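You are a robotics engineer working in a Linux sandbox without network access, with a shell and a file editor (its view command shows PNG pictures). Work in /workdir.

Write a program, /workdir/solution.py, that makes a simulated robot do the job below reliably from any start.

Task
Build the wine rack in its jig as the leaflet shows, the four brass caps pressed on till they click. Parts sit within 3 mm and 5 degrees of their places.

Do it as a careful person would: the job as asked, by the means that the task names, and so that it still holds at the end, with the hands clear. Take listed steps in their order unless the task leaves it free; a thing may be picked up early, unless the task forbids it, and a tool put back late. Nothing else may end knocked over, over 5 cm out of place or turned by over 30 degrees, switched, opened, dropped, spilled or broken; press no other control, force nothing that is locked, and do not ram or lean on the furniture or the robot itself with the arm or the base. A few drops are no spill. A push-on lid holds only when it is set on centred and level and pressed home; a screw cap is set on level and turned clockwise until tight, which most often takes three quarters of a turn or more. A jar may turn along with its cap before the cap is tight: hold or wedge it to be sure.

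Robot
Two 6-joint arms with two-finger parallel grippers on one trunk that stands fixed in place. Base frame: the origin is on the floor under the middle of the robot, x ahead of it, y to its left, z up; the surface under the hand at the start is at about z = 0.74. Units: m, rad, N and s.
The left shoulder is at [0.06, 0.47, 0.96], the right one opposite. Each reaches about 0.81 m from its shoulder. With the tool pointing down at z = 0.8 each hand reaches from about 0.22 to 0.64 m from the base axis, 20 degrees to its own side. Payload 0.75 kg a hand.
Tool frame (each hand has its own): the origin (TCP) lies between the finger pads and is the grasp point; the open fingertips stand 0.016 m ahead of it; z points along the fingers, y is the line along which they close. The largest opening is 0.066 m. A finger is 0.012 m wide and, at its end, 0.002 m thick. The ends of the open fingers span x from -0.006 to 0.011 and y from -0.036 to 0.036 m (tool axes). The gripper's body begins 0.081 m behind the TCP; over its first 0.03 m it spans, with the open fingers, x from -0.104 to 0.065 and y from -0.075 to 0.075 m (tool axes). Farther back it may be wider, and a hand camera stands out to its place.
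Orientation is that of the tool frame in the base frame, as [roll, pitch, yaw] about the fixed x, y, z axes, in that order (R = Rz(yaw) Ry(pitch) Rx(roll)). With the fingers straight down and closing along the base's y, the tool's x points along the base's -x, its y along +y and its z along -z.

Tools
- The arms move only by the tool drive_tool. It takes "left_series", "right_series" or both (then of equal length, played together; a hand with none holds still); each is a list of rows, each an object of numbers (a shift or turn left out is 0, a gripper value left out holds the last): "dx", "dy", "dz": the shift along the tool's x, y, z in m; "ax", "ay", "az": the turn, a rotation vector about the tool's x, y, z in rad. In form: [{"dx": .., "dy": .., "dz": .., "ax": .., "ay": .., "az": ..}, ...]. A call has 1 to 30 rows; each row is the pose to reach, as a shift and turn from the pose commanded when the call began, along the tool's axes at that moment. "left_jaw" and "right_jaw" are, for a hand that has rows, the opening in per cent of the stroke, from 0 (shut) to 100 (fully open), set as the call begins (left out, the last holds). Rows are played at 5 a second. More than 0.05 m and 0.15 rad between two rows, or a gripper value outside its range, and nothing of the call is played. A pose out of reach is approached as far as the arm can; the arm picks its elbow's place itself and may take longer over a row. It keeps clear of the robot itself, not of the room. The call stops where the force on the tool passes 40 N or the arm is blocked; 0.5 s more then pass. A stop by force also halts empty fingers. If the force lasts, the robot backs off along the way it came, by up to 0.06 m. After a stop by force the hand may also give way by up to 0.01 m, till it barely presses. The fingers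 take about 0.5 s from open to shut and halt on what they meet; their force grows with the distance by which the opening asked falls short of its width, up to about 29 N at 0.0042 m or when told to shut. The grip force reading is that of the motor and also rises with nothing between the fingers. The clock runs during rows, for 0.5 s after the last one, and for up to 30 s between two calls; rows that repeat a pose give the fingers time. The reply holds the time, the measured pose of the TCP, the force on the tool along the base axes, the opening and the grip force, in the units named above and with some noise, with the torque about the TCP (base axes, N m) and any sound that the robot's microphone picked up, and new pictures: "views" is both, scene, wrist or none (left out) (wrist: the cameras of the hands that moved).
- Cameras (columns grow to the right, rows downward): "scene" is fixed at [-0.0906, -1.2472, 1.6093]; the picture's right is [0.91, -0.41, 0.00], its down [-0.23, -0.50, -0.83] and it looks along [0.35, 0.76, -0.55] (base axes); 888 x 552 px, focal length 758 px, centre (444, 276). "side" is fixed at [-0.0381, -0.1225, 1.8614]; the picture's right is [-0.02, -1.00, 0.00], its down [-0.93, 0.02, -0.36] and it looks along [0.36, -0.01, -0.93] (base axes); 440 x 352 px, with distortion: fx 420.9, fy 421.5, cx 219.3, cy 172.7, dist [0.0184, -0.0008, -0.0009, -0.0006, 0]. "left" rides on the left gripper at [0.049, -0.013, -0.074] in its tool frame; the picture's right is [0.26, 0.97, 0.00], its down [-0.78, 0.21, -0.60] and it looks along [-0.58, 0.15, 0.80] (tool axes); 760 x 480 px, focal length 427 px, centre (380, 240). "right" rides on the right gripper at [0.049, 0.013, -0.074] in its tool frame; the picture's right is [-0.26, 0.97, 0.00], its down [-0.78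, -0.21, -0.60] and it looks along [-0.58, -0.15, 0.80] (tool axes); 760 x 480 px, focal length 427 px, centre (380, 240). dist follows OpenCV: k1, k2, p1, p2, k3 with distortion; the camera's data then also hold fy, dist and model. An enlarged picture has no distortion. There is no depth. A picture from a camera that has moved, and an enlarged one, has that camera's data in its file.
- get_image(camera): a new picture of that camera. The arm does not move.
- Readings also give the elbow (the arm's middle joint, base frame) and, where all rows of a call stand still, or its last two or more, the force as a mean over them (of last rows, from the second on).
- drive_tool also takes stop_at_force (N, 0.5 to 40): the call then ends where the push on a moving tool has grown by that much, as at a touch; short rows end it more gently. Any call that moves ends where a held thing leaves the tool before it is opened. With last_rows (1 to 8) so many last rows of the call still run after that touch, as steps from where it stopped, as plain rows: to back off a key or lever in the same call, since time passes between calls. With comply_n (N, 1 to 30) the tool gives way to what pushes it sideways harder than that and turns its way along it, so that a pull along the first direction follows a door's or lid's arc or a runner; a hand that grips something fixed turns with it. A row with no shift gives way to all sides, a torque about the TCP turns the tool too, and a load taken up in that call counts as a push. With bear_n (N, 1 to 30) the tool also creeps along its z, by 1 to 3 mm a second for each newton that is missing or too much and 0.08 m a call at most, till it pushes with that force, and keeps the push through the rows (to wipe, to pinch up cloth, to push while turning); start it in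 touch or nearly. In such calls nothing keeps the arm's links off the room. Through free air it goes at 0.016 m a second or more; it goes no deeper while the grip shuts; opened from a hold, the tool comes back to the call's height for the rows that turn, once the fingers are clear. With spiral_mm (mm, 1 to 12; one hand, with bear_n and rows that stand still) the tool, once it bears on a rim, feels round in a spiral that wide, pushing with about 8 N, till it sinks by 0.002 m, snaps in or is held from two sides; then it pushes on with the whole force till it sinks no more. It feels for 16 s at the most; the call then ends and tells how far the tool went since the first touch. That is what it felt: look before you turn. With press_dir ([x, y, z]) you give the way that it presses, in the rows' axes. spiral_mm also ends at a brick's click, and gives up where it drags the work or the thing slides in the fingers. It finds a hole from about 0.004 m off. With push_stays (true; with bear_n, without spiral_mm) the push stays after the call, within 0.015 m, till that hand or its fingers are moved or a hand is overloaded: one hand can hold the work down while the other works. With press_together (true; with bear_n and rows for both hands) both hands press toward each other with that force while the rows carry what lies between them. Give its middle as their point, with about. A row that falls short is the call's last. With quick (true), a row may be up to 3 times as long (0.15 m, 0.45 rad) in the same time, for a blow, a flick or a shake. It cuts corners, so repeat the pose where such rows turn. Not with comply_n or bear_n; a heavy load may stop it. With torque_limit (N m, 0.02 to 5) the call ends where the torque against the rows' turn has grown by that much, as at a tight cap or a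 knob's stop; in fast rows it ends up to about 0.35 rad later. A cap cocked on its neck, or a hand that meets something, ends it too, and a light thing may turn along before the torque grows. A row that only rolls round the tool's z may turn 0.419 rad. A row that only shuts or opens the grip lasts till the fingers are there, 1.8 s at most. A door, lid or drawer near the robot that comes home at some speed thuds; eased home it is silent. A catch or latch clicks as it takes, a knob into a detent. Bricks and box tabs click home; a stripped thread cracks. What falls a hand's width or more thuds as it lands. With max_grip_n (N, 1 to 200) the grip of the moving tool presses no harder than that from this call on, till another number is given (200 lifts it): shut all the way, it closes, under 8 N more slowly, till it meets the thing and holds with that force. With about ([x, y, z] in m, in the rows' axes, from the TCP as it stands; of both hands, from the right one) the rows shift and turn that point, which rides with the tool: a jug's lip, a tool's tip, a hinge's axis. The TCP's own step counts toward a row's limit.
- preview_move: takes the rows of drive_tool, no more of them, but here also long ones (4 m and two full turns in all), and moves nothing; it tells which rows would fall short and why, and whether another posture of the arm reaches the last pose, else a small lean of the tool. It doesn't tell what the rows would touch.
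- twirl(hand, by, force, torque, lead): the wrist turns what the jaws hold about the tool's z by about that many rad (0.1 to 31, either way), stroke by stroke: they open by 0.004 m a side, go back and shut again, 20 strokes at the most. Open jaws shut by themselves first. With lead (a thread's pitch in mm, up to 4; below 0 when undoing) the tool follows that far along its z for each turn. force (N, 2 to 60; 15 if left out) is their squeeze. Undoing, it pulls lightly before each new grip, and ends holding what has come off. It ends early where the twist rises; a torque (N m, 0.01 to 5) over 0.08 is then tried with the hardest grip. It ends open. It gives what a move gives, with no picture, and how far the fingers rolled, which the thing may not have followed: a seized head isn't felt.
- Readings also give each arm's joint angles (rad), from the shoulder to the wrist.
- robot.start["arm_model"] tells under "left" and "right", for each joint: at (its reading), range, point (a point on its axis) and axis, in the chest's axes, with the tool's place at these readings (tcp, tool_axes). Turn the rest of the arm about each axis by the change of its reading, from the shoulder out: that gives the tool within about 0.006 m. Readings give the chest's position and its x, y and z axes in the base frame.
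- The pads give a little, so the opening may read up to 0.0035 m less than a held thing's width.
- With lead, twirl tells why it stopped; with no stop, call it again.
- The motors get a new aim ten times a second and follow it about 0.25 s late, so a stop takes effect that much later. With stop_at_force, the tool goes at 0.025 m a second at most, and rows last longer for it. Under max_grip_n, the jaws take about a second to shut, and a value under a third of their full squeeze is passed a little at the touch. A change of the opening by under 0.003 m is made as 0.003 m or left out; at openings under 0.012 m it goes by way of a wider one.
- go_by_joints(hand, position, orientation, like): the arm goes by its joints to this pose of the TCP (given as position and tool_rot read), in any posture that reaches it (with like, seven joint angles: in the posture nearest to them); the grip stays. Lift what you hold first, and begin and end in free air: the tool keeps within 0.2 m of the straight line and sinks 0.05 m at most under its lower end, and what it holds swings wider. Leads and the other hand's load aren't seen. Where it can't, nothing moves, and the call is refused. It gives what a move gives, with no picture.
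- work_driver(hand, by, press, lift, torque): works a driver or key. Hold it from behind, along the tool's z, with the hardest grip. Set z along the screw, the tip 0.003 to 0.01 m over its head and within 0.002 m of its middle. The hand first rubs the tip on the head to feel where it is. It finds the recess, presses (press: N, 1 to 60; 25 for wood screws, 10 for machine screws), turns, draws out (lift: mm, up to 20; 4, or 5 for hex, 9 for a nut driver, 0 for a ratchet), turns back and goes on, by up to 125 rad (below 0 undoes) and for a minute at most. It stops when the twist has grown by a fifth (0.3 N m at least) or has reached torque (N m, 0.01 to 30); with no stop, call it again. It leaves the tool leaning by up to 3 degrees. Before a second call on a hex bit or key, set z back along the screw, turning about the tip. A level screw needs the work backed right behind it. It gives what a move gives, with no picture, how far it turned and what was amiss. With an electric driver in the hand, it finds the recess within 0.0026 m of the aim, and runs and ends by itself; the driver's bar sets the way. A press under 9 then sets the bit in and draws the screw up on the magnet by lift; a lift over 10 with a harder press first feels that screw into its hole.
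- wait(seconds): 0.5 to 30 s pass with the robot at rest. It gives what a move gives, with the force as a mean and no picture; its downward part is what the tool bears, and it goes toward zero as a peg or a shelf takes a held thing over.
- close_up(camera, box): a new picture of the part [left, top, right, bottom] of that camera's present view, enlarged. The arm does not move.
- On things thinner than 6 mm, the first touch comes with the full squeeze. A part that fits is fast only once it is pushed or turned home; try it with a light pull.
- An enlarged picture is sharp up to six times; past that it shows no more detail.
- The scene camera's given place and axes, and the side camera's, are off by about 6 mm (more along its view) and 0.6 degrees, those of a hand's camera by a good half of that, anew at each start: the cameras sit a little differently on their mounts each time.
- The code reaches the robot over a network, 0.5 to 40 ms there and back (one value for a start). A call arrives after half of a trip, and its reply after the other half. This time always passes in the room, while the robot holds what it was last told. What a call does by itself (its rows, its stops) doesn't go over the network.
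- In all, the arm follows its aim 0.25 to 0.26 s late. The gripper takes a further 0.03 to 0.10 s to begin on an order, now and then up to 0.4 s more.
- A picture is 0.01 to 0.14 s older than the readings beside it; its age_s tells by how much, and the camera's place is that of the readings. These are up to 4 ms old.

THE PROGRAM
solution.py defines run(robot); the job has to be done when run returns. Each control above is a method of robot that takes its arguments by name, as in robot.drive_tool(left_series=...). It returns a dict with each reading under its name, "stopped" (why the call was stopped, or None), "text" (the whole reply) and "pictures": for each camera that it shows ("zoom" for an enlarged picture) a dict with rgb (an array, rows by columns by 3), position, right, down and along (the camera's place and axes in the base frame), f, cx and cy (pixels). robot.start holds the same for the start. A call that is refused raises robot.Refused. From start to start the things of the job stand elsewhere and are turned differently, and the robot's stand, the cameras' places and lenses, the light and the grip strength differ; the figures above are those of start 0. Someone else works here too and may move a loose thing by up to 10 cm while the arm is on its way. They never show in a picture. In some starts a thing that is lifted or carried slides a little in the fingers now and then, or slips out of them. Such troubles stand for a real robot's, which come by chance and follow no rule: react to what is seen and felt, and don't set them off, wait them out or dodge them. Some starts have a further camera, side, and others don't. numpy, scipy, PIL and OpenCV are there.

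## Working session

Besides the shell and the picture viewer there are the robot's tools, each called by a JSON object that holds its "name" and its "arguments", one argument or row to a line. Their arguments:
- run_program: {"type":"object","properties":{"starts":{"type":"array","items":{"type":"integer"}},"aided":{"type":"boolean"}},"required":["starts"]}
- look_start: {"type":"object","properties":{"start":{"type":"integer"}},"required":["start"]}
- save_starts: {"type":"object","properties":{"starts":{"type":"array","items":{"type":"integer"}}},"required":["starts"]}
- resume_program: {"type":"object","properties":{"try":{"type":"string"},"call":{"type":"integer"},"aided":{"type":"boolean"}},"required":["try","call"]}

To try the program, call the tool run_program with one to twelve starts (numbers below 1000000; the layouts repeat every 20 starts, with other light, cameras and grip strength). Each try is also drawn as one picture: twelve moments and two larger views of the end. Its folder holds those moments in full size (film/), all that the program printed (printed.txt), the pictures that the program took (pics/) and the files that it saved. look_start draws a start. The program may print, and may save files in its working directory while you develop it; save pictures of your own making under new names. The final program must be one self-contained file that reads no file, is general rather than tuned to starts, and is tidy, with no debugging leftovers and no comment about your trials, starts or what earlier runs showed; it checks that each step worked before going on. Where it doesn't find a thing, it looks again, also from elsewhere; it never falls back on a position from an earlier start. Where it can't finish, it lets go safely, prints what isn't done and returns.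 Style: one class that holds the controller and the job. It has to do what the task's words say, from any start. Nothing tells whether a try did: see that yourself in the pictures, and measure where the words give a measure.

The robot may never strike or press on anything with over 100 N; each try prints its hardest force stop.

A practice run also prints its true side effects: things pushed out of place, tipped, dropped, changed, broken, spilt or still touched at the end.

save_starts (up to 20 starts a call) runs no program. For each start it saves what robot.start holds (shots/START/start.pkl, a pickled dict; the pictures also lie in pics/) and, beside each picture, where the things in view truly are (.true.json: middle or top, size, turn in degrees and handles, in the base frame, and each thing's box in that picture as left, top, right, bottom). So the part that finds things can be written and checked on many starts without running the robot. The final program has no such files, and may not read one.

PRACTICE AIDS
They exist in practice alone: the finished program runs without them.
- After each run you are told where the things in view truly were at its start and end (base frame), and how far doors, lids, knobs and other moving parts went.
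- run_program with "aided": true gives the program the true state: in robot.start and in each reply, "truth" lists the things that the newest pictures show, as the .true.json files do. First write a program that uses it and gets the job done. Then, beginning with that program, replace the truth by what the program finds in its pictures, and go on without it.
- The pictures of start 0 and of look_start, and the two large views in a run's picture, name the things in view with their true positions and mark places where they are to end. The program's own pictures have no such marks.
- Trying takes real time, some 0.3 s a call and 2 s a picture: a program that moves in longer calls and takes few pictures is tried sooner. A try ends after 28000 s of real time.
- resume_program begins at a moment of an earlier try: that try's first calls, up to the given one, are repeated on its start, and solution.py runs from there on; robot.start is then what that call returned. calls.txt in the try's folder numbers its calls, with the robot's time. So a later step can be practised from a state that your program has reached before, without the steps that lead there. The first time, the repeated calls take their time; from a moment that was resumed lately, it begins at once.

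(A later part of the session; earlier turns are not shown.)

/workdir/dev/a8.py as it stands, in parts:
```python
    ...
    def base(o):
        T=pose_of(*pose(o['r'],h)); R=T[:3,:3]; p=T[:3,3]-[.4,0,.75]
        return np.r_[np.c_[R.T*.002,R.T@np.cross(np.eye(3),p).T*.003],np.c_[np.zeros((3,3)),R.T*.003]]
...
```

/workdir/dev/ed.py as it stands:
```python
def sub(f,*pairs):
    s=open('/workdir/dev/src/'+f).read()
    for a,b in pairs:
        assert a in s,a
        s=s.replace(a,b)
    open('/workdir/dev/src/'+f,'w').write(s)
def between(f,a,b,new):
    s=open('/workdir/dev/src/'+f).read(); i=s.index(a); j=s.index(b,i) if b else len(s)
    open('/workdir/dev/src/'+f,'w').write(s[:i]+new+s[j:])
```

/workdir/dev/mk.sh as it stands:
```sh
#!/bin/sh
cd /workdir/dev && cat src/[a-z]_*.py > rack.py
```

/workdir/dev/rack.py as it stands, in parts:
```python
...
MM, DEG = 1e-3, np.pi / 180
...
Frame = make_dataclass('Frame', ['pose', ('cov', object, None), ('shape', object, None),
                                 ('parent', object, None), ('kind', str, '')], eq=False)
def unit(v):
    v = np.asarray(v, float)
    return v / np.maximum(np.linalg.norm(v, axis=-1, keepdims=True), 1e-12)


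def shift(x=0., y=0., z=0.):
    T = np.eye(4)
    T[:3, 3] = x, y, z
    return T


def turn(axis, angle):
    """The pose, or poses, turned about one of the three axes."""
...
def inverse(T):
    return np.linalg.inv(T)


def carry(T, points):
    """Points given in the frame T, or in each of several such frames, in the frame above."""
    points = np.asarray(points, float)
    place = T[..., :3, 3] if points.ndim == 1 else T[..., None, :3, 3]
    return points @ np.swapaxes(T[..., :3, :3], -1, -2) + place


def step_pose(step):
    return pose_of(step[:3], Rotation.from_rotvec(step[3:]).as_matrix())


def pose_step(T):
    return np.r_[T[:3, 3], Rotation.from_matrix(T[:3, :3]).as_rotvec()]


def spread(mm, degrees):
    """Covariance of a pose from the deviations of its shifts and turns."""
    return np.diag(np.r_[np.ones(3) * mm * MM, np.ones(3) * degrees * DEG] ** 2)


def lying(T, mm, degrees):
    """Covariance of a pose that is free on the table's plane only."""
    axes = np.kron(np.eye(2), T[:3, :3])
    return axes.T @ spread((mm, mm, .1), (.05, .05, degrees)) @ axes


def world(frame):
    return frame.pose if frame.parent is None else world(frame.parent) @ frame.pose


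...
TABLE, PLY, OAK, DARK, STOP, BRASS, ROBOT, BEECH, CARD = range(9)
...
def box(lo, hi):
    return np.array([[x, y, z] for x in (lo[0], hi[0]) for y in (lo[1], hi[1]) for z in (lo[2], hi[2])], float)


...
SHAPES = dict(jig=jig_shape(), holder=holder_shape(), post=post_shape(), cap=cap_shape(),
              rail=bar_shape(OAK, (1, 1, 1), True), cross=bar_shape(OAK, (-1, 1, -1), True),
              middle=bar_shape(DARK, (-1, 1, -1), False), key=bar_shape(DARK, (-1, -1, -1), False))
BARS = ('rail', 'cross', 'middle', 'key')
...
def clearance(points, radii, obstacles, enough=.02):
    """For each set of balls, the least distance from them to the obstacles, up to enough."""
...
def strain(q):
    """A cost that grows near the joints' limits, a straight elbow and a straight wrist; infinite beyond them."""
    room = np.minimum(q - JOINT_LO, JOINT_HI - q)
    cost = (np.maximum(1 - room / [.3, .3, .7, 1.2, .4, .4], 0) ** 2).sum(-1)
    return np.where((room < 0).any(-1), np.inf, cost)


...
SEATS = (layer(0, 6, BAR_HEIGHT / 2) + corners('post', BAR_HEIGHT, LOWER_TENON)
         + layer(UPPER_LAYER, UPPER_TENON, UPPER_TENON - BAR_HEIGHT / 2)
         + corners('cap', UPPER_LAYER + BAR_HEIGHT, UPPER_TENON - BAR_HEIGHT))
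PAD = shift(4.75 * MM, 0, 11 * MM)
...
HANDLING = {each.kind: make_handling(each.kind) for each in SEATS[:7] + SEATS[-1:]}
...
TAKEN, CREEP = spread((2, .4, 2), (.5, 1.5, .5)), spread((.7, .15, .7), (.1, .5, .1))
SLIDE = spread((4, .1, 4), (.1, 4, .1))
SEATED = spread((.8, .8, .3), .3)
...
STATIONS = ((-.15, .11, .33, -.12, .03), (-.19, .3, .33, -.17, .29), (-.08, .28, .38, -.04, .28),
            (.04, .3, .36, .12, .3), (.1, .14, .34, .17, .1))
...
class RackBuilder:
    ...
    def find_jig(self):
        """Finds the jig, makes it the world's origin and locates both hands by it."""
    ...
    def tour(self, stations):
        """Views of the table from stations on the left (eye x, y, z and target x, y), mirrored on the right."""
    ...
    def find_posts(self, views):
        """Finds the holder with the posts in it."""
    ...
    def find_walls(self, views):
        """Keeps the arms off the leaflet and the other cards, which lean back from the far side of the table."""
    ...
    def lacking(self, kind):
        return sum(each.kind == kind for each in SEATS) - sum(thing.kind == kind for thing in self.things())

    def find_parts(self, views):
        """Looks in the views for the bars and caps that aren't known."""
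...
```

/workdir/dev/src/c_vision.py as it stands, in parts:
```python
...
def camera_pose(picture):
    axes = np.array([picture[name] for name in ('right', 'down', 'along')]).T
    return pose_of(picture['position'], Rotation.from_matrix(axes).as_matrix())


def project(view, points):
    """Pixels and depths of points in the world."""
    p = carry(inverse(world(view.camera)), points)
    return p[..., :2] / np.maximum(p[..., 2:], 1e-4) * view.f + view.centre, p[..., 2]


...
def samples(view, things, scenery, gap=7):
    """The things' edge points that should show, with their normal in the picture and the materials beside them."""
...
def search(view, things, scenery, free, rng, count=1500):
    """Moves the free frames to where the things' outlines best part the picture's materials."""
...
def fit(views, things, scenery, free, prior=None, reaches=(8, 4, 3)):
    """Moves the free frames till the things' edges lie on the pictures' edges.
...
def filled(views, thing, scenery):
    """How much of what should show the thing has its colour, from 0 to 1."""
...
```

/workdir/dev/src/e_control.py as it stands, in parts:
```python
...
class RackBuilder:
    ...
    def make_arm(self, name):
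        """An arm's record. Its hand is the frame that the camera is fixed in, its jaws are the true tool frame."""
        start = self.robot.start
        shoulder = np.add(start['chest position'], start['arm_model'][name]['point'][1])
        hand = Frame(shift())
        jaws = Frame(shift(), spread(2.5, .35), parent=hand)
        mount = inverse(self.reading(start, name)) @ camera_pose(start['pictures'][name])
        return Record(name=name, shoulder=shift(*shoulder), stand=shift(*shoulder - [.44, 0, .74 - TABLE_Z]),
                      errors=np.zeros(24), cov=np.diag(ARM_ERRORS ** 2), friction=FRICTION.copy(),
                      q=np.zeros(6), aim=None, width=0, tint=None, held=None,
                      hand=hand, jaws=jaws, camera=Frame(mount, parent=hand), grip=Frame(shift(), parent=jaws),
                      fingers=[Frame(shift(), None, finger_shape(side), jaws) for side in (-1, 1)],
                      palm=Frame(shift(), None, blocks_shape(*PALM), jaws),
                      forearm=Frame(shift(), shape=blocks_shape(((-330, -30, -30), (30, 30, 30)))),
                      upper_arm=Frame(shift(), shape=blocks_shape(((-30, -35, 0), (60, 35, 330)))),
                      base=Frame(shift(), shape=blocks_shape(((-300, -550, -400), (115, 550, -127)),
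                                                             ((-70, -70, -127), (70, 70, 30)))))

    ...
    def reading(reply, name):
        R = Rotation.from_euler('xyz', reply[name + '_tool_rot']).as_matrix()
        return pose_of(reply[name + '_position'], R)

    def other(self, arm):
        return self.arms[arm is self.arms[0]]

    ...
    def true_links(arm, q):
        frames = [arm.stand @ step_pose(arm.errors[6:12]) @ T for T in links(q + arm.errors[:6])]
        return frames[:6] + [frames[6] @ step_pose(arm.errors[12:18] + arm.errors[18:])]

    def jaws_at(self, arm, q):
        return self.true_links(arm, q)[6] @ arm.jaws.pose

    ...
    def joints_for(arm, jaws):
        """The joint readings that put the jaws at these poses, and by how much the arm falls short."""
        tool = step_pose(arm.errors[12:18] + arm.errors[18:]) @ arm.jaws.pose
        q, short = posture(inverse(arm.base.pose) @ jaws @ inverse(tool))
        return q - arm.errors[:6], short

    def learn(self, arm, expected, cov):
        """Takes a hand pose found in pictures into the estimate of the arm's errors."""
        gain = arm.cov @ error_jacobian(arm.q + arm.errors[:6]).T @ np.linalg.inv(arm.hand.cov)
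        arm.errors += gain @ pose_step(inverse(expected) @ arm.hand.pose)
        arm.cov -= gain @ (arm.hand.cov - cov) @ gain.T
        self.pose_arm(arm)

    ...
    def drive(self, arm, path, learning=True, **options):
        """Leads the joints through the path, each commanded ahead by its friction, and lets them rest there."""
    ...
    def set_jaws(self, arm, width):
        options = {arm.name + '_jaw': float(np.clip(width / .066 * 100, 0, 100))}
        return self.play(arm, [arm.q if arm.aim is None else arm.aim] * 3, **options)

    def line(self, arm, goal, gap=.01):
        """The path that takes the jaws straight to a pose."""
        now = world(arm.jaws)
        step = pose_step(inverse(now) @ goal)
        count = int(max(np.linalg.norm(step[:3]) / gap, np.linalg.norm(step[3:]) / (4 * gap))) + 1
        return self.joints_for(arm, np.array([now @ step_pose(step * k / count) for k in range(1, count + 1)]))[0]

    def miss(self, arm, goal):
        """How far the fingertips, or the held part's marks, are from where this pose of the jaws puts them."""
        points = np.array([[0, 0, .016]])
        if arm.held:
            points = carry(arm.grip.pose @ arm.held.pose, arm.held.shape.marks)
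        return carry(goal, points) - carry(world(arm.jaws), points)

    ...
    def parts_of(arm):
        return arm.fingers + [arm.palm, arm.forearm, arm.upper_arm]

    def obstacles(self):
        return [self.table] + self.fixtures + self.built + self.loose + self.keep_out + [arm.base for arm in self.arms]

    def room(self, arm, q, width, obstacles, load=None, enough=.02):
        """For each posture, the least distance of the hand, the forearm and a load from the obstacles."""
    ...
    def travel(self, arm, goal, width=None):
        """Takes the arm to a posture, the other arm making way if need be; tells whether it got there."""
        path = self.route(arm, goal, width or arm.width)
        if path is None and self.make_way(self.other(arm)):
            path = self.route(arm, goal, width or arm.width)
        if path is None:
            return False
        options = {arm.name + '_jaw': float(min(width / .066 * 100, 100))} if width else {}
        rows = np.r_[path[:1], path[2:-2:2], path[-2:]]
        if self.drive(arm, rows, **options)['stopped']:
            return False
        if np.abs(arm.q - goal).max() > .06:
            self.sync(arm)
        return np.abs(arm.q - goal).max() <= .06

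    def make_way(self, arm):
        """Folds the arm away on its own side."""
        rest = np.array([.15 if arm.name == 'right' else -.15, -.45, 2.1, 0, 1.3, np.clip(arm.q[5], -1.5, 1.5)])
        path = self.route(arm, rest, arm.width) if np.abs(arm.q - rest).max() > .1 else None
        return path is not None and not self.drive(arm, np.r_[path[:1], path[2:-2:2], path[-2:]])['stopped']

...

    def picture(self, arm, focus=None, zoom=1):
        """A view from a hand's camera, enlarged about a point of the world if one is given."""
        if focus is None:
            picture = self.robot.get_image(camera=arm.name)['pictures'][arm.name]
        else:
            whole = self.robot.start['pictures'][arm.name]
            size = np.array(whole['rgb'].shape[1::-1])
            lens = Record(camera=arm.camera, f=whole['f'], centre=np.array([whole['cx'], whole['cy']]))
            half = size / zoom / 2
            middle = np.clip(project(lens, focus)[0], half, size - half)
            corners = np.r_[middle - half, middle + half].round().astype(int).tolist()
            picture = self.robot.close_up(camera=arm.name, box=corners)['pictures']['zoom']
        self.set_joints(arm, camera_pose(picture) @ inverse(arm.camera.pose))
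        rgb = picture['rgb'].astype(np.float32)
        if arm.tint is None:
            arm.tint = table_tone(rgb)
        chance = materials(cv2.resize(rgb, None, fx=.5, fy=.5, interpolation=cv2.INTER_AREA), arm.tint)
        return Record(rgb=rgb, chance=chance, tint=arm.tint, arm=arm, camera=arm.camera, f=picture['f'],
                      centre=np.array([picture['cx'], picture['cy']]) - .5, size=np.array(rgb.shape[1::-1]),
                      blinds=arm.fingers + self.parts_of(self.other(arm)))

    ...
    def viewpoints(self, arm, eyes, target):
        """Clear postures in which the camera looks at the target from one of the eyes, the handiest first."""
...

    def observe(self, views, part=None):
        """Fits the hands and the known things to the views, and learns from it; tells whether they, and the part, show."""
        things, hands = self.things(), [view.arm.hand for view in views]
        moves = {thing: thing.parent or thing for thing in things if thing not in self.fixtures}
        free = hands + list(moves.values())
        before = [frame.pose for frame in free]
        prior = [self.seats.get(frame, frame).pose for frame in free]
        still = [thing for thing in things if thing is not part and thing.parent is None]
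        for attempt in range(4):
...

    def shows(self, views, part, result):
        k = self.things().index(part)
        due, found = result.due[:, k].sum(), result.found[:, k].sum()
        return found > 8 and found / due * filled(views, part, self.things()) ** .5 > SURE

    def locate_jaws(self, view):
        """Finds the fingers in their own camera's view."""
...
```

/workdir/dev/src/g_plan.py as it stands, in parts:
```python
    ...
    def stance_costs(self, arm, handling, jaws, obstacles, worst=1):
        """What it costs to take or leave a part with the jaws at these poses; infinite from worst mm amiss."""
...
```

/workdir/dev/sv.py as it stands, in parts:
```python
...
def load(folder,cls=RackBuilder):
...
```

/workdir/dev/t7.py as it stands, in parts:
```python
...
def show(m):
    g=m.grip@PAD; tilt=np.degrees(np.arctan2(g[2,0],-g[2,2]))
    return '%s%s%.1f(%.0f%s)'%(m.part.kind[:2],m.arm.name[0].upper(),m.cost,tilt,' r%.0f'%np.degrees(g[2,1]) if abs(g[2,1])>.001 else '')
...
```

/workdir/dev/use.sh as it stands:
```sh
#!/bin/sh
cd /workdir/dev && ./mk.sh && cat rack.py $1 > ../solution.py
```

```bash
cd /workdir/dev; df -h /workdir | tail -1; python3 --version
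python3 - <<'EOF'
from ed import *
sub('e_control.py',
("""        mount = inverse(self.reading(start, name)) @ camera_pose(start['pictures'][name])
""","""        picture = start['pictures'][name]
        camera = Frame(inverse(self.reading(start, name)) @ camera_pose(picture), parent=hand)
"""),
("hand=hand, jaws=jaws, camera=Frame(mount, parent=hand), grip=Frame(shift(), parent=jaws),",
 "hand=hand, jaws=jaws, camera=camera, lens=lens_of(picture, camera),\n                      grip=Frame(shift(), parent=jaws),"),
("""            whole = self.robot.start['pictures'][arm.name]
            size = np.array(whole['rgb'].shape[1::-1])
            lens = Record(camera=arm.camera, f=whole['f'], centre=np.array([whole['cx'], whole['cy']]))
            half = size / zoom / 2
            middle = np.clip(project(lens, focus)[0], half, size - half)
""","""            half = arm.lens.size / zoom / 2
            middle = np.clip(project(arm.lens, focus)[0], half, arm.lens.size - half)
"""),
("""        return Record(rgb=rgb, chance=chance, tint=arm.tint, arm=arm, camera=arm.camera, f=picture['f'],
                      centre=np.array([picture['cx'], picture['cy']]) - .5, size=np.array(rgb.shape[1::-1]),
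                      blinds""","""        return Record(rgb=rgb, chance=chance, tint=arm.tint, arm=arm, **vars(lens_of(picture, arm.camera)),
                      blinds"""),
("if path is None and self.make_way(self.other(arm)):","if path is None and not self.other(arm).held and self.make_way(self.other(arm)):"),
)
sub('c_vision.py',("def project(view, points):","""def lens_of(picture, camera):
    return Record(camera=camera, f=picture['f'], centre=np.array([picture['cx'], picture['cy']]) - .5,
                  size=np.array(picture['rgb'].shape[1::-1]))


def project(view, points):"""))
between('e_control.py','    def observe(','    def shows(','''    def observe(self, views, part=None, thorough=False):
        """Fits the hands and the known things to the views and learns from it; tells whether they and the part show."""
        things, hands = self.things(), [view.arm.hand for view in views]
        moves = {thing: thing.parent or thing for thing in things if thing not in self.fixtures}
        free = hands + list(moves.values())
        before = [frame.pose for frame in free]
        prior = [self.seats.get(frame, frame).pose for frame in free]
        still = [thing for thing in things if thing is not part and thing.parent is None]
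        mover, best = moves.get(part, Frame(shift())), None
        cov = mover.cov
        for attempt in range(4):
            for view, hand in zip(views, hands):
                for _ in range(2 if attempt > 1 or np.trace(hand.cov[:3, :3]) > (3 * MM) ** 2 else 0):
                    search(view, still, things, [hand], self.rng)
            if part and attempt:
                mover.cov = cov + attempt ** 2 * (SLIDE if part.parent else lying(part.pose, 4, 2))
                search(views[attempt % len(views) - 1], [part], things, [mover], self.rng, 600)
            result = fit(views, things, things, free, prior, (14, 8, 5, 3))
            result.poses, result.total = [frame.pose for frame in free], result.found.sum()
            if result.support > .4 and result.total > (1.02 * best.total if best else 30):
                best = result if not part or self.shows(views, part, result) else best
            mover.cov = cov
            for frame, pose in zip(free, before):
                frame.pose = pose
            if best and attempt >= thorough:
                break
        if best is None:
            return False
        for frame, pose in zip(free, best.poses):
            frame.pose = pose
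        for view, pose in zip(views, before):
            self.learn(view.arm, pose, best.cov[view.arm.hand])
        for (thing, mover), found in zip(moves.items(), best.found.sum(0)[len(self.fixtures):]):
            if thing not in self.built and found > 10:
                mover.cov = best.cov[mover] + (CREEP if thing.parent else lying(thing.pose, 1, .4))
        return True

''')
EOF
cat > src/h_work.py <<'EOF'

    # ------------------------------------------------------------ taking a part

    def take(self, move):
        """Picks a part up; tells whether the hand holds it."""
        arm, part, handling = move.arm, move.part, HANDLING[move.part.kind]
        marks = carry(part.pose, part.shape.marks)
        hover = self.joints_for(arm, part.pose @ move.grip @ shift(z=-handling.back))[0]
        if not self.travel(arm, hover, handling.opening):
            return False
        view = self.picture(arm)
        self.locate_jaws(view)
        if not self.observe([view], part):
            self.loose.remove(part)
            return False
        if np.linalg.norm(carry(part.pose, part.shape.marks) - marks, axis=1).max() > 5 * MM:
            return False
        grasp = part.pose @ move.grip
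        if self.settle(arm, grasp @ shift(z=-handling.back / 2), 2 * MM, 2) and self.settle(arm, grasp, 1.2 * MM, 3):
            self.set_jaws(arm, 0)
            if self.grips(arm, part):
                return self.lift(arm, part, move.grip)
            self.set_jaws(arm, handling.opening)
        self.withdraw(arm, handling)
        return False

    @staticmethod
    def grips(arm, part):
        return -4.5 * MM < arm.width - HANDLING[part.kind].width < 3 * MM

    def lift(self, arm, part, grip):
        """Raises the gripped part, which squares itself between the pads; tells whether it shows in the hand."""
        pose = inverse(world(arm.jaws)) @ part.pose
        closing = pose[:3, :3] @ unit(grip[:3, 1] * [part.kind not in BARS, 1, 0])
        part.pose = PAD @ step_pose(np.r_[0, 0, 0, np.cross(closing, [0, 1, 0])]) @ inverse(PAD) @ pose
        part.pose[1, 3] = 0
        self.loose.remove(part)
        part.parent, arm.held, arm.grip.pose, arm.grip.cov = arm.grip, part, shift(), TAKEN
        self.drive(arm, self.line(arm, shift(z=(40 if part.kind == 'post' else 25) * MM) @ world(arm.jaws)), False)
        return self.grips(arm, part) and self.observe([self.picture(arm)], part)

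    def withdraw(self, arm, handling):
        self.drive(arm, self.line(arm, world(arm.jaws) @ shift(z=-handling.back)), False)

    # ------------------------------------------------------------ putting it in its place

    def place_for(self, target):
        """A seat's pose, shifted and turned to suit the parts below it as they were seen."""
        marks = carry(target.pose, SHAPES[target.kind].marks)
        below = np.concatenate([carry(part.pose, part.shape.marks) for part in self.built[::-1]] + [np.ones((1, 3))])
        distance = np.linalg.norm(marks[:, None] + [0, 0, target.depth] - below, axis=2)
        meets = distance.min(1) < 25 * MM
        if not meets.any():
            return target.pose
        levers = marks[meets] - marks[meets].mean(0)
        offsets = (below[distance.argmin(1)] - marks)[meets] * [1, 1, 0]
        yaw = np.cross(levers, offsets)[:, 2].sum() / ((levers ** 2).sum() + 1e-6)
        return shift(*offsets.mean(0)) @ target.pose @ turn(2, yaw)

    def post_watcher(self, arm, marks, postures):
        """Takes an arm to where it sees the marks, clear of the other arm in these postures; tells whether it is."""
        worker, focus, crowd = self.other(arm), marks.mean(0), []
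        for q in postures:
            frames, jaws = self.true_links(worker, q), self.jaws_at(worker, q)
            poses = [jaws @ part.pose for part in worker.fingers + [worker.palm]] + [frames[3], frames[1]]
            crowd.append([Frame(pose, shape=part.shape) for pose, part in zip(poses, self.parts_of(worker))])
        toward = np.arctan2(*(arm.base.pose[:3, 3] - focus)[1::-1])
        eyes = [focus + carry(turn(2, toward + side * DEG) @ turn(1, -rise * DEG), [distance, 0, 0])
                for side in range(-60, 61, 20) for rise in (30, 42, 55) for distance in (.22, .27, .33)]
        q = np.r_[[arm.q], self.viewpoints(arm, eyes, focus)]
        q = q[self.room(arm, q, arm.width, sum(crowd, []), enough=.05) > .035]
        cameras = self.true_links(arm, q)[6] @ arm.camera.pose
        local = carry(inverse(cameras), marks)
        framed = (np.abs(local[..., :2]) * arm.lens.f < local[..., 2:] * (arm.lens.size / 2 - 50)).all(2)
        sights = cameras[:, None, :3, 3] - marks
        rays = marks[:, None] + unit(sights)[:, :, None] * np.arange(.03, .2, .01)[:, None]
        shut = [part for part in self.built if part.kind == 'post'] + crowd[0]
        free = clearance(rays.reshape(-1, *rays.shape[2:]), np.zeros(rays.shape[2]), shut).reshape(framed.shape)
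        cost = (2 * (1 - framed * np.clip(free / .01, 0, 1)).mean(1) + 5 * np.linalg.norm(sights, axis=2).mean(1)
                + np.abs(unit(sights)[..., 2] - .6).mean(1) + strain(q) / 2 + .03 * np.abs(q - arm.q).sum(1)
                - .3 * (q == arm.q).all(1))
        return any((goal == arm.q).all() or self.travel(arm, goal) for goal in q[np.argsort(cost)[:4]])

    def inspect(self, arm, part, watcher, thorough=False):
        """Looks at a part from the working hand and, enlarged, from the watching one; tells whether it shows."""
        views = [self.picture(arm)]
        if watcher:
            marks = carry(world(part), box(part.shape.lo, part.shape.hi))
            pixels = project(watcher.lens, marks)[0]
            zoom = np.clip((watcher.lens.size / (np.ptp(pixels, axis=0) + 100)).min(), 1, 2.2)
            views.append(self.picture(watcher, (pixels.min(0) + pixels.max(0)) / 2, zoom))
        return self.observe(views, part, thorough)

    def put(self, move):
        """Carries the held part to its place and sets it in; tells whether it is there."""
        arm, target = move.arm, move.target
        part, handling = arm.held, HANDLING[target.kind]
        stances = target.pose @ handling.turns @ inverse(arm.grip.pose @ part.pose)
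        turned = handling.turns[self.stance_costs(arm, handling, stances, self.obstacles(), 8).argmin()]

        def goal(height):
            return shift(z=height) @ self.place_for(target) @ turned @ inverse(arm.grip.pose @ part.pose)

        postures = self.joints_for(arm, np.array([goal(target.depth), goal(target.depth + 25 * MM), goal(0),
                                                  goal(0) @ shift(z=-handling.back)]))[0]
        if not self.travel(arm, postures[1]):
            return False
        marks = carry(shift(z=target.depth) @ target.pose, part.shape.marks)
        watcher = self.other(arm) if target.depth and self.post_watcher(self.other(arm), marks, postures) else None
        if not self.inspect(arm, part, watcher):
            return False
        for _ in range(6):
            if self.align(arm, lambda: goal(target.depth + 3.5 * MM), watcher) and self.lower(arm, goal, target, watcher):
                break
            if not self.grips(arm, part):
                return False
            rise = self.miss(arm, goal(target.depth + 5 * MM))[:, 2].max()
            self.drive(arm, self.line(arm, shift(z=max(rise, 0)) @ world(arm.jaws)), False)
        else:
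            return False
        return self.release(arm, target, target.pose @ turned, watcher)

    def align(self, arm, goal, watcher):
        """Brings the held part just over its place, as the pictures show it; tells whether it is there."""
        for _ in range(4):
            self.settle(arm, goal(), .6 * MM, 6)
            if not self.inspect(arm, arm.held, watcher):
                return False
            if np.linalg.norm(self.miss(arm, goal()) * [1, 1, .4], axis=1).max() < 1 * MM:
                return True
        return np.linalg.norm(self.miss(arm, goal()), axis=1).max() < 2.5 * MM

    def lower(self, arm, goal, target, watcher):
        """Lets the held part down, first a little way into its seat and then home; tells whether it went."""
        for height in (target.depth - 6 * MM, 0) if target.depth > 10 * MM else (0,):
            self.drive(arm, self.line(arm, goal(height - 1.5 * MM), 5 * MM), False)
            if not self.inspect(arm, arm.held, watcher, True):
                return False
            if -self.miss(arm, goal(height))[:, 2].min() > 2.5 * MM:
                return False
        return True

    def release(self, arm, target, pose, watcher):
        """Lets go of the held part and draws back; tells whether the part stays at the pose."""
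        part, handling = arm.held, HANDLING[target.kind]
        part.pose, part.cov, part.parent, arm.held = world(part), spread(1.5, 1), None, None
        self.loose.append(part)
        self.set_jaws(arm, handling.opening)
        self.withdraw(arm, handling)
        if not self.inspect(arm, part, watcher, True):
            self.loose.remove(part)
            return False
        off = np.abs(carry(part.pose, part.shape.marks) - carry(pose, part.shape.marks)).max()
        if target.depth and off < 3 * MM:
            self.loose.remove(part)
            self.built.append(part)
            self.seats[part], part.cov = Frame(pose), SEATED
        return not target.depth or part in self.built

    # ------------------------------------------------------------ the job

    def survey(self, stations):
        views = self.tour(stations)
        if self.holder is None:
            self.find_posts(views)
            self.find_walls(views)
        self.find_parts(views)

    def build(self):
        while len(self.built) < len(SEATS):
            move = self.plan()
            if not (move and (self.take(move) or self.take(move)) and self.put(move)):
                raise RuntimeError('a step failed')

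    def run(self):
        self.find_jig()
        self.survey(STATIONS)
        self.build()

EOF
python3 - <<'EOF'
from ed import *
sub('e_control.py',('''    def picture(self, arm, focus=None, zoom=1):
        """A view from a hand's camera, enlarged about a point of the world if one is given."""
        if focus is None:''','''    def picture(self, arm, focus=None, zoom=1):
        """A view from a hand's camera, enlarged about a pixel if one is given."""
        if zoom == 1:'''),("np.clip(project(arm.lens, focus)[0], half","np.clip(focus, half"))
EOF
cat > w_dev.py <<'EOF'

import pickle, time, sys, types, os, traceback, io
_m=types.ModuleType('rackdev'); _m.Frame=Frame; Frame.__module__='rackdev'; sys.modules['rackdev']=_m
class _P(pickle.Pickler):
    def persistent_id(self,o):
        if isinstance(o,Record):
            for k,v in SHAPES.items():
                if o is v: return ('shape',k)
            for k,v in enumerate(SEATS):
                if o is v: return ('seat',k)
class _U(pickle.Unpickler):
    def persistent_load(self,p): return SHAPES[p[1]] if p[0]=='shape' else SEATS[p[1]]
class Counter:
    def __init__(s,robot,log): s.r=robot; s.n=0; s.log=log; s.start=robot.start; s.Refused=robot.Refused; s.t=0
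    def __getattr__(s,name):
        def call(**k):
            s.n+=1; r=getattr(s.r,name)(**k); s.t=r.get('time',s.t); s.last=r
            if r.get('stopped'): s.log('   STOP',name,r['stopped'])
            for l in r['text'].split('\n'):
                if 'sound' in l.lower() or 'click' in l.lower() or 'thud' in l.lower(): s.log('   SOUND',l[:200])
            return r
        return call
def mm(v): return str((np.asarray(v)/MM).round(1).tolist()).replace(' ','')
def overlay(view,things):
    im=np.ascontiguousarray(view.rgb[...,::-1].astype(np.uint8))
    s=samples(view,things,things,5)
    for p,k in zip(s.pixel,s.thing): cv2.circle(im,(int(round(p[0]*16)),int(round(p[1]*16))),8,(255,0,255) if things[k].parent else (255,255,0),-1,cv2.LINE_AA,4)
    return im
class Dev(RackBuilder):
    def log(self,*a): print('%d %.0f'%(self.robot.n,self.robot.t),*a,file=self.f,flush=True)
    def state(self): return {k:v for k,v in vars(self).items() if k not in('robot','f')}|dict(calls=self.robot.n)
    def save(self,name,extra=None):
        with open(name,'wb') as f: _P(f).dump((self.state(),extra))
    def shows(self,views,part,result):
        k=self.things().index(part); self.note+=' [sup %.2f part %d/%d fill %.2f]'%(result.support,result.found[:,k].sum(),result.due[:,k].sum(),filled(views,part,self.things()))
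        return super().shows(views,part,result)
    def observe(self,views,part=None,thorough=False):
        e=[v.arm.hand.pose for v in views]; t=time.process_time(); self.note=''
        if KEEP and part: self.save('obs%d.pkl'%self.robot.n,([Record(**{**vars(v),'chance':None,'rgb':cv2.imencode('.jpg',v.rgb.astype(np.uint8),[1,97])[1]}) for v in views],part,thorough))
        if part: mover=part.parent or part; p=mover.pose
        ok=super().observe(views,part,thorough)
        out=[]
        for v,x in zip(views,e):
            d=pose_step(inverse(x)@v.arm.hand.pose); out.append('%s %.1fmm %.2fd'%(v.arm.name[0],np.linalg.norm(d[:3])/MM,np.linalg.norm(d[3:])/DEG))
        if part: d=pose_step(inverse(p)@mover.pose); out.append('part %s %s'%(mm(d[:3]),(d[3:]/DEG).round(1).tolist()))
        self.log('  obs',ok,*out,self.note,'%.1fs'%(time.process_time()-t))
        ims=[cv2.resize(overlay(v,self.things()),(760,480)) for v in views]
        cv2.imwrite('o%04d.jpg'%self.robot.n,np.hstack(ims),[1,85])
        return ok
    def settle(self,arm,goal,*a):
        n=self.robot.n; ok=super().settle(arm,goal,*a); m=self.miss(arm,goal); self.log('  settle',ok,self.robot.n-n,mm(m[[0,-1]])); return ok
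    def align(self,arm,goal,watcher):
        ok=super().align(arm,goal,watcher); self.log(' align',ok,mm(self.miss(arm,goal())[[0,-1]])); return ok
    def lower(self,arm,goal,target,watcher):
        ok=super().lower(arm,goal,target,watcher); self.log(' lower',ok,mm(self.miss(arm,goal(0))[[0,-1]])); return ok
    def release(self,arm,target,pose,watcher):
        p=arm.held; ok=super().release(arm,target,pose,watcher); self.log(' release',ok,mm((carry(p.pose,p.shape.marks)-carry(pose,p.shape.marks))[[0,-1]])); return ok
    def post_watcher(self,arm,marks,postures):
        t=time.process_time(); ok=super().post_watcher(arm,marks,postures); self.log(' watcher',ok,mm(world(arm.camera)[:3,3]-marks.mean(0)),'%.1fs'%(time.process_time()-t)); return ok
    def travel(self,arm,goal,width=None):
        ok=super().travel(arm,goal,width)
        if not ok: self.log('  travel failed',arm.name,(arm.q-goal).round(2))
        return ok
    def plan(self):
        self.save('state%d.pkl'%self.robot.n)
        t=time.process_time(); m=super().plan()
        if m is None: self.log('PLAN none'); return m
        g=m.grip@PAD
        self.log('PLAN',len(self.built),m.part.kind,m.arm.name,'cost %.1f tilt %.0f roll %.0f'%(m.cost,np.degrees(np.arctan2(g[2,0],-g[2,2])),np.degrees(g[2,1])),'at',mm(g[:3,3]),'from',mm(m.part.pose[:3,3]),'to',mm(m.target.pose[:3,3]),'%.1fs'%(time.process_time()-t)); return m
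    def take(self,move):
        ok=super().take(move); self.log(' take',ok,'width',mm(move.arm.width)); return ok
    def survey(self,*a):
        super().survey(*a); self.log('survey',{k:self.lacking(k) for k in HANDLING})
    def __init__(self,robot):
        self.f=open('dbg.txt','w'); r=Counter(robot,self.log)
        if RESUME:
            vars(self).update(_U(open(RESUME,'rb')).load()[0]); self.robot=r; r.n=self.calls
        else:
            self.robot=r; super().__init__(r)
    def go(self):
        try: self.build() if RESUME else self.run()
        except Exception: self.log(traceback.format_exc())
        self.log('END built',len(self.built),'cpu %.0f'%time.process_time()); print('built',len(self.built))
RESUME=None
KEEP=False
def run(robot): Dev(robot).go()
EOF
./use.sh w_dev.py; python3 -c "
import sys; sys.path.insert(0,'..'); import solution"
```

```text
/dev/vda        252G  2.1G   80G   3% /
Python 3.13.15
```

{"name": "run_program", "arguments": {
  "starts": [1,2]
}}

```text
start 1: the program ran to its end; ended at 104 s after 43 calls; force stops 0; side effects: wine button1 is still touched; picture: runs/012_start1/film.png
truly, at the start (base frame, m): oak rail middle [0.315, 0.161, 0.749], turned -94.0 degrees; oak rail middle [0.397, -0.435, 0.749], turned -88.0 degrees; oak cross bar middle [0.484, -0.424, 0.749], turned -88.0 degrees; oak cross bar middle [0.432, 0.197, 0.749], turned -92.0 degrees; dark cross bar middle [0.548, 0.226, 0.749], turned -83.0 degrees; dark key bar middle [0.649, -0.436, 0.749], turned -79.0 degrees; oak rail middle [0.376, 0.181, 0.749], turned -83.0 degrees; oak rail middle [0.315, -0.416, 0.749], turned -96.0 degrees; oak cross bar middle [0.438, -0.384, 0.749], turned -90.0 degrees; oak cross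 bar middle [0.488, 0.202, 0.749], turned -88.0 degrees; dark cross bar middle [0.554, -0.359, 0.749], turned -102.0 degrees; dark key bar middle [0.6, 0.213, 0.749], turned -91.0 degrees; oak post middle [0.648, 0.09, 0.819], turned 90.0 degrees; oak post middle [0.648, 0.04, 0.819], turned 90.0 degrees; oak post middle [0.648, -0.01, 0.819], turned 90.0 degrees; oak post middle [0.648, -0.06, 0.819], turned 90.0 degrees
truly, at the end (base frame, m): oak rail middle [0.315, 0.161, 0.749], turned -94.0 degrees; oak rail middle [0.397, -0.435, 0.749], turned -88.0 degrees; oak cross bar middle [0.484, -0.424, 0.749], turned -88.0 degrees; oak cross bar middle [0.432, 0.197, 0.749], turned -92.0 degrees; dark cross bar middle [0.548, 0.226, 0.749], turned -83.0 degrees; dark key bar middle [0.649, -0.436, 0.749], turned -79.0 degrees; oak rail middle [0.376, 0.181, 0.749], turned -83.0 degrees; oak rail middle [0.315, -0.416, 0.749], turned -96.0 degrees; oak cross bar middle [0.438, -0.384, 0.749], turned -90.0 degrees; oak cross bar middle [0.488, 0.202, 0.749], turned -88.0 degrees; dark cross bar middle [0.554, -0.359, 0.749], turned -102.0 degrees; dark key bar middle [0.6, 0.213, 0.749], turned -91.0 degrees; oak post middle [0.648, 0.09, 0.819], turned 90.0 degrees; oak post middle [0.648, 0.04, 0.819], turned 90.0 degrees; oak post middle [0.648, -0.01, 0.819], turned 90.0 degrees; oak post middle [0.648, -0.06, 0.819], turned 90.0 degrees
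built 0

start 2: the program ran to its end; ended at 552 s after 342 calls; force stops 0; side effects: wine post3 is still touched; picture: runs/012_start2/film.png
truly, at the start (base frame, m): oak rail middle [0.254, 0.346, 0.749], turned -92.0 degrees; oak rail middle [0.343, -0.333, 0.749], turned -87.0 degrees; oak cross bar middle [0.451, -0.259, 0.749], turned -89.0 degrees; oak cross bar middle [0.395, 0.339, 0.749], turned -87.0 degrees; dark cross bar middle [0.496, 0.304, 0.749], turned -91.0 degrees; dark key bar middle [0.536, -0.267, 0.749], turned -92.0 degrees; oak rail middle [0.321, 0.286, 0.749], turned -87.0 degrees; oak rail middle [0.272, -0.294, 0.749], turned -92.0 degrees; oak cross bar middle [0.408, -0.285, 0.749], turned -91.0 degrees; oak cross bar middle [0.449, 0.318, 0.749], turned -89.0 degrees; dark cross bar middle [0.496, -0.285, 0.749], turned -90.0 degrees; dark key bar middle [0.551, 0.313, 0.749], turned -94.0 degrees; oak post middle [0.598, 0.19, 0.819], turned 90.0 degrees; oak post middle [0.598, 0.14, 0.819], turned 90.0 degrees; oak post middle [0.598, 0.09, 0.819], turned 90.0 degrees; oak post middle [0.598, 0.04, 0.819], turned 90.0 degrees
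truly, at the end (base frame, m): oak rail middle [0.311, 0.015, 0.758], turned -90.0 degrees; oak rail middle [0.344, -0.333, 0.749], turned -87.0 degrees; oak cross bar middle [0.415, -0.089, 0.758], turned 180.0 degrees; oak cross bar middle [0.395, 0.339, 0.749], turned -87.0 degrees; dark cross bar middle [0.415, 0.015, 0.758], turned 0.0 degrees; dark key bar middle [0.536, -0.267, 0.749], turned -92.0 degrees; oak rail middle [0.321, 0.286, 0.749], turned -87.0 degrees; oak rail middle [0.519, 0.015, 0.758], turned 90.0 degrees; oak cross bar middle [0.408, -0.285, 0.749], turned -91.0 degrees; oak cross bar middle [0.415, 0.119, 0.758], turned 180.0 degrees; dark cross bar middle [0.496, -0.285, 0.749], turned -90.0 degrees; dark key bar middle [0.415, 0.015, 0.758], turned -90.0 degrees; oak post middle [0.598, 0.19, 0.819], turned 90.0 degrees; oak post middle [0.598, 0.14, 0.819], turned 90.0 degrees; oak post middle [0.598, 0.089, 0.858], turned 90.0 degrees; oak post middle [0.598, 0.04, 0.819], turned 90.0 degrees
built 6
```

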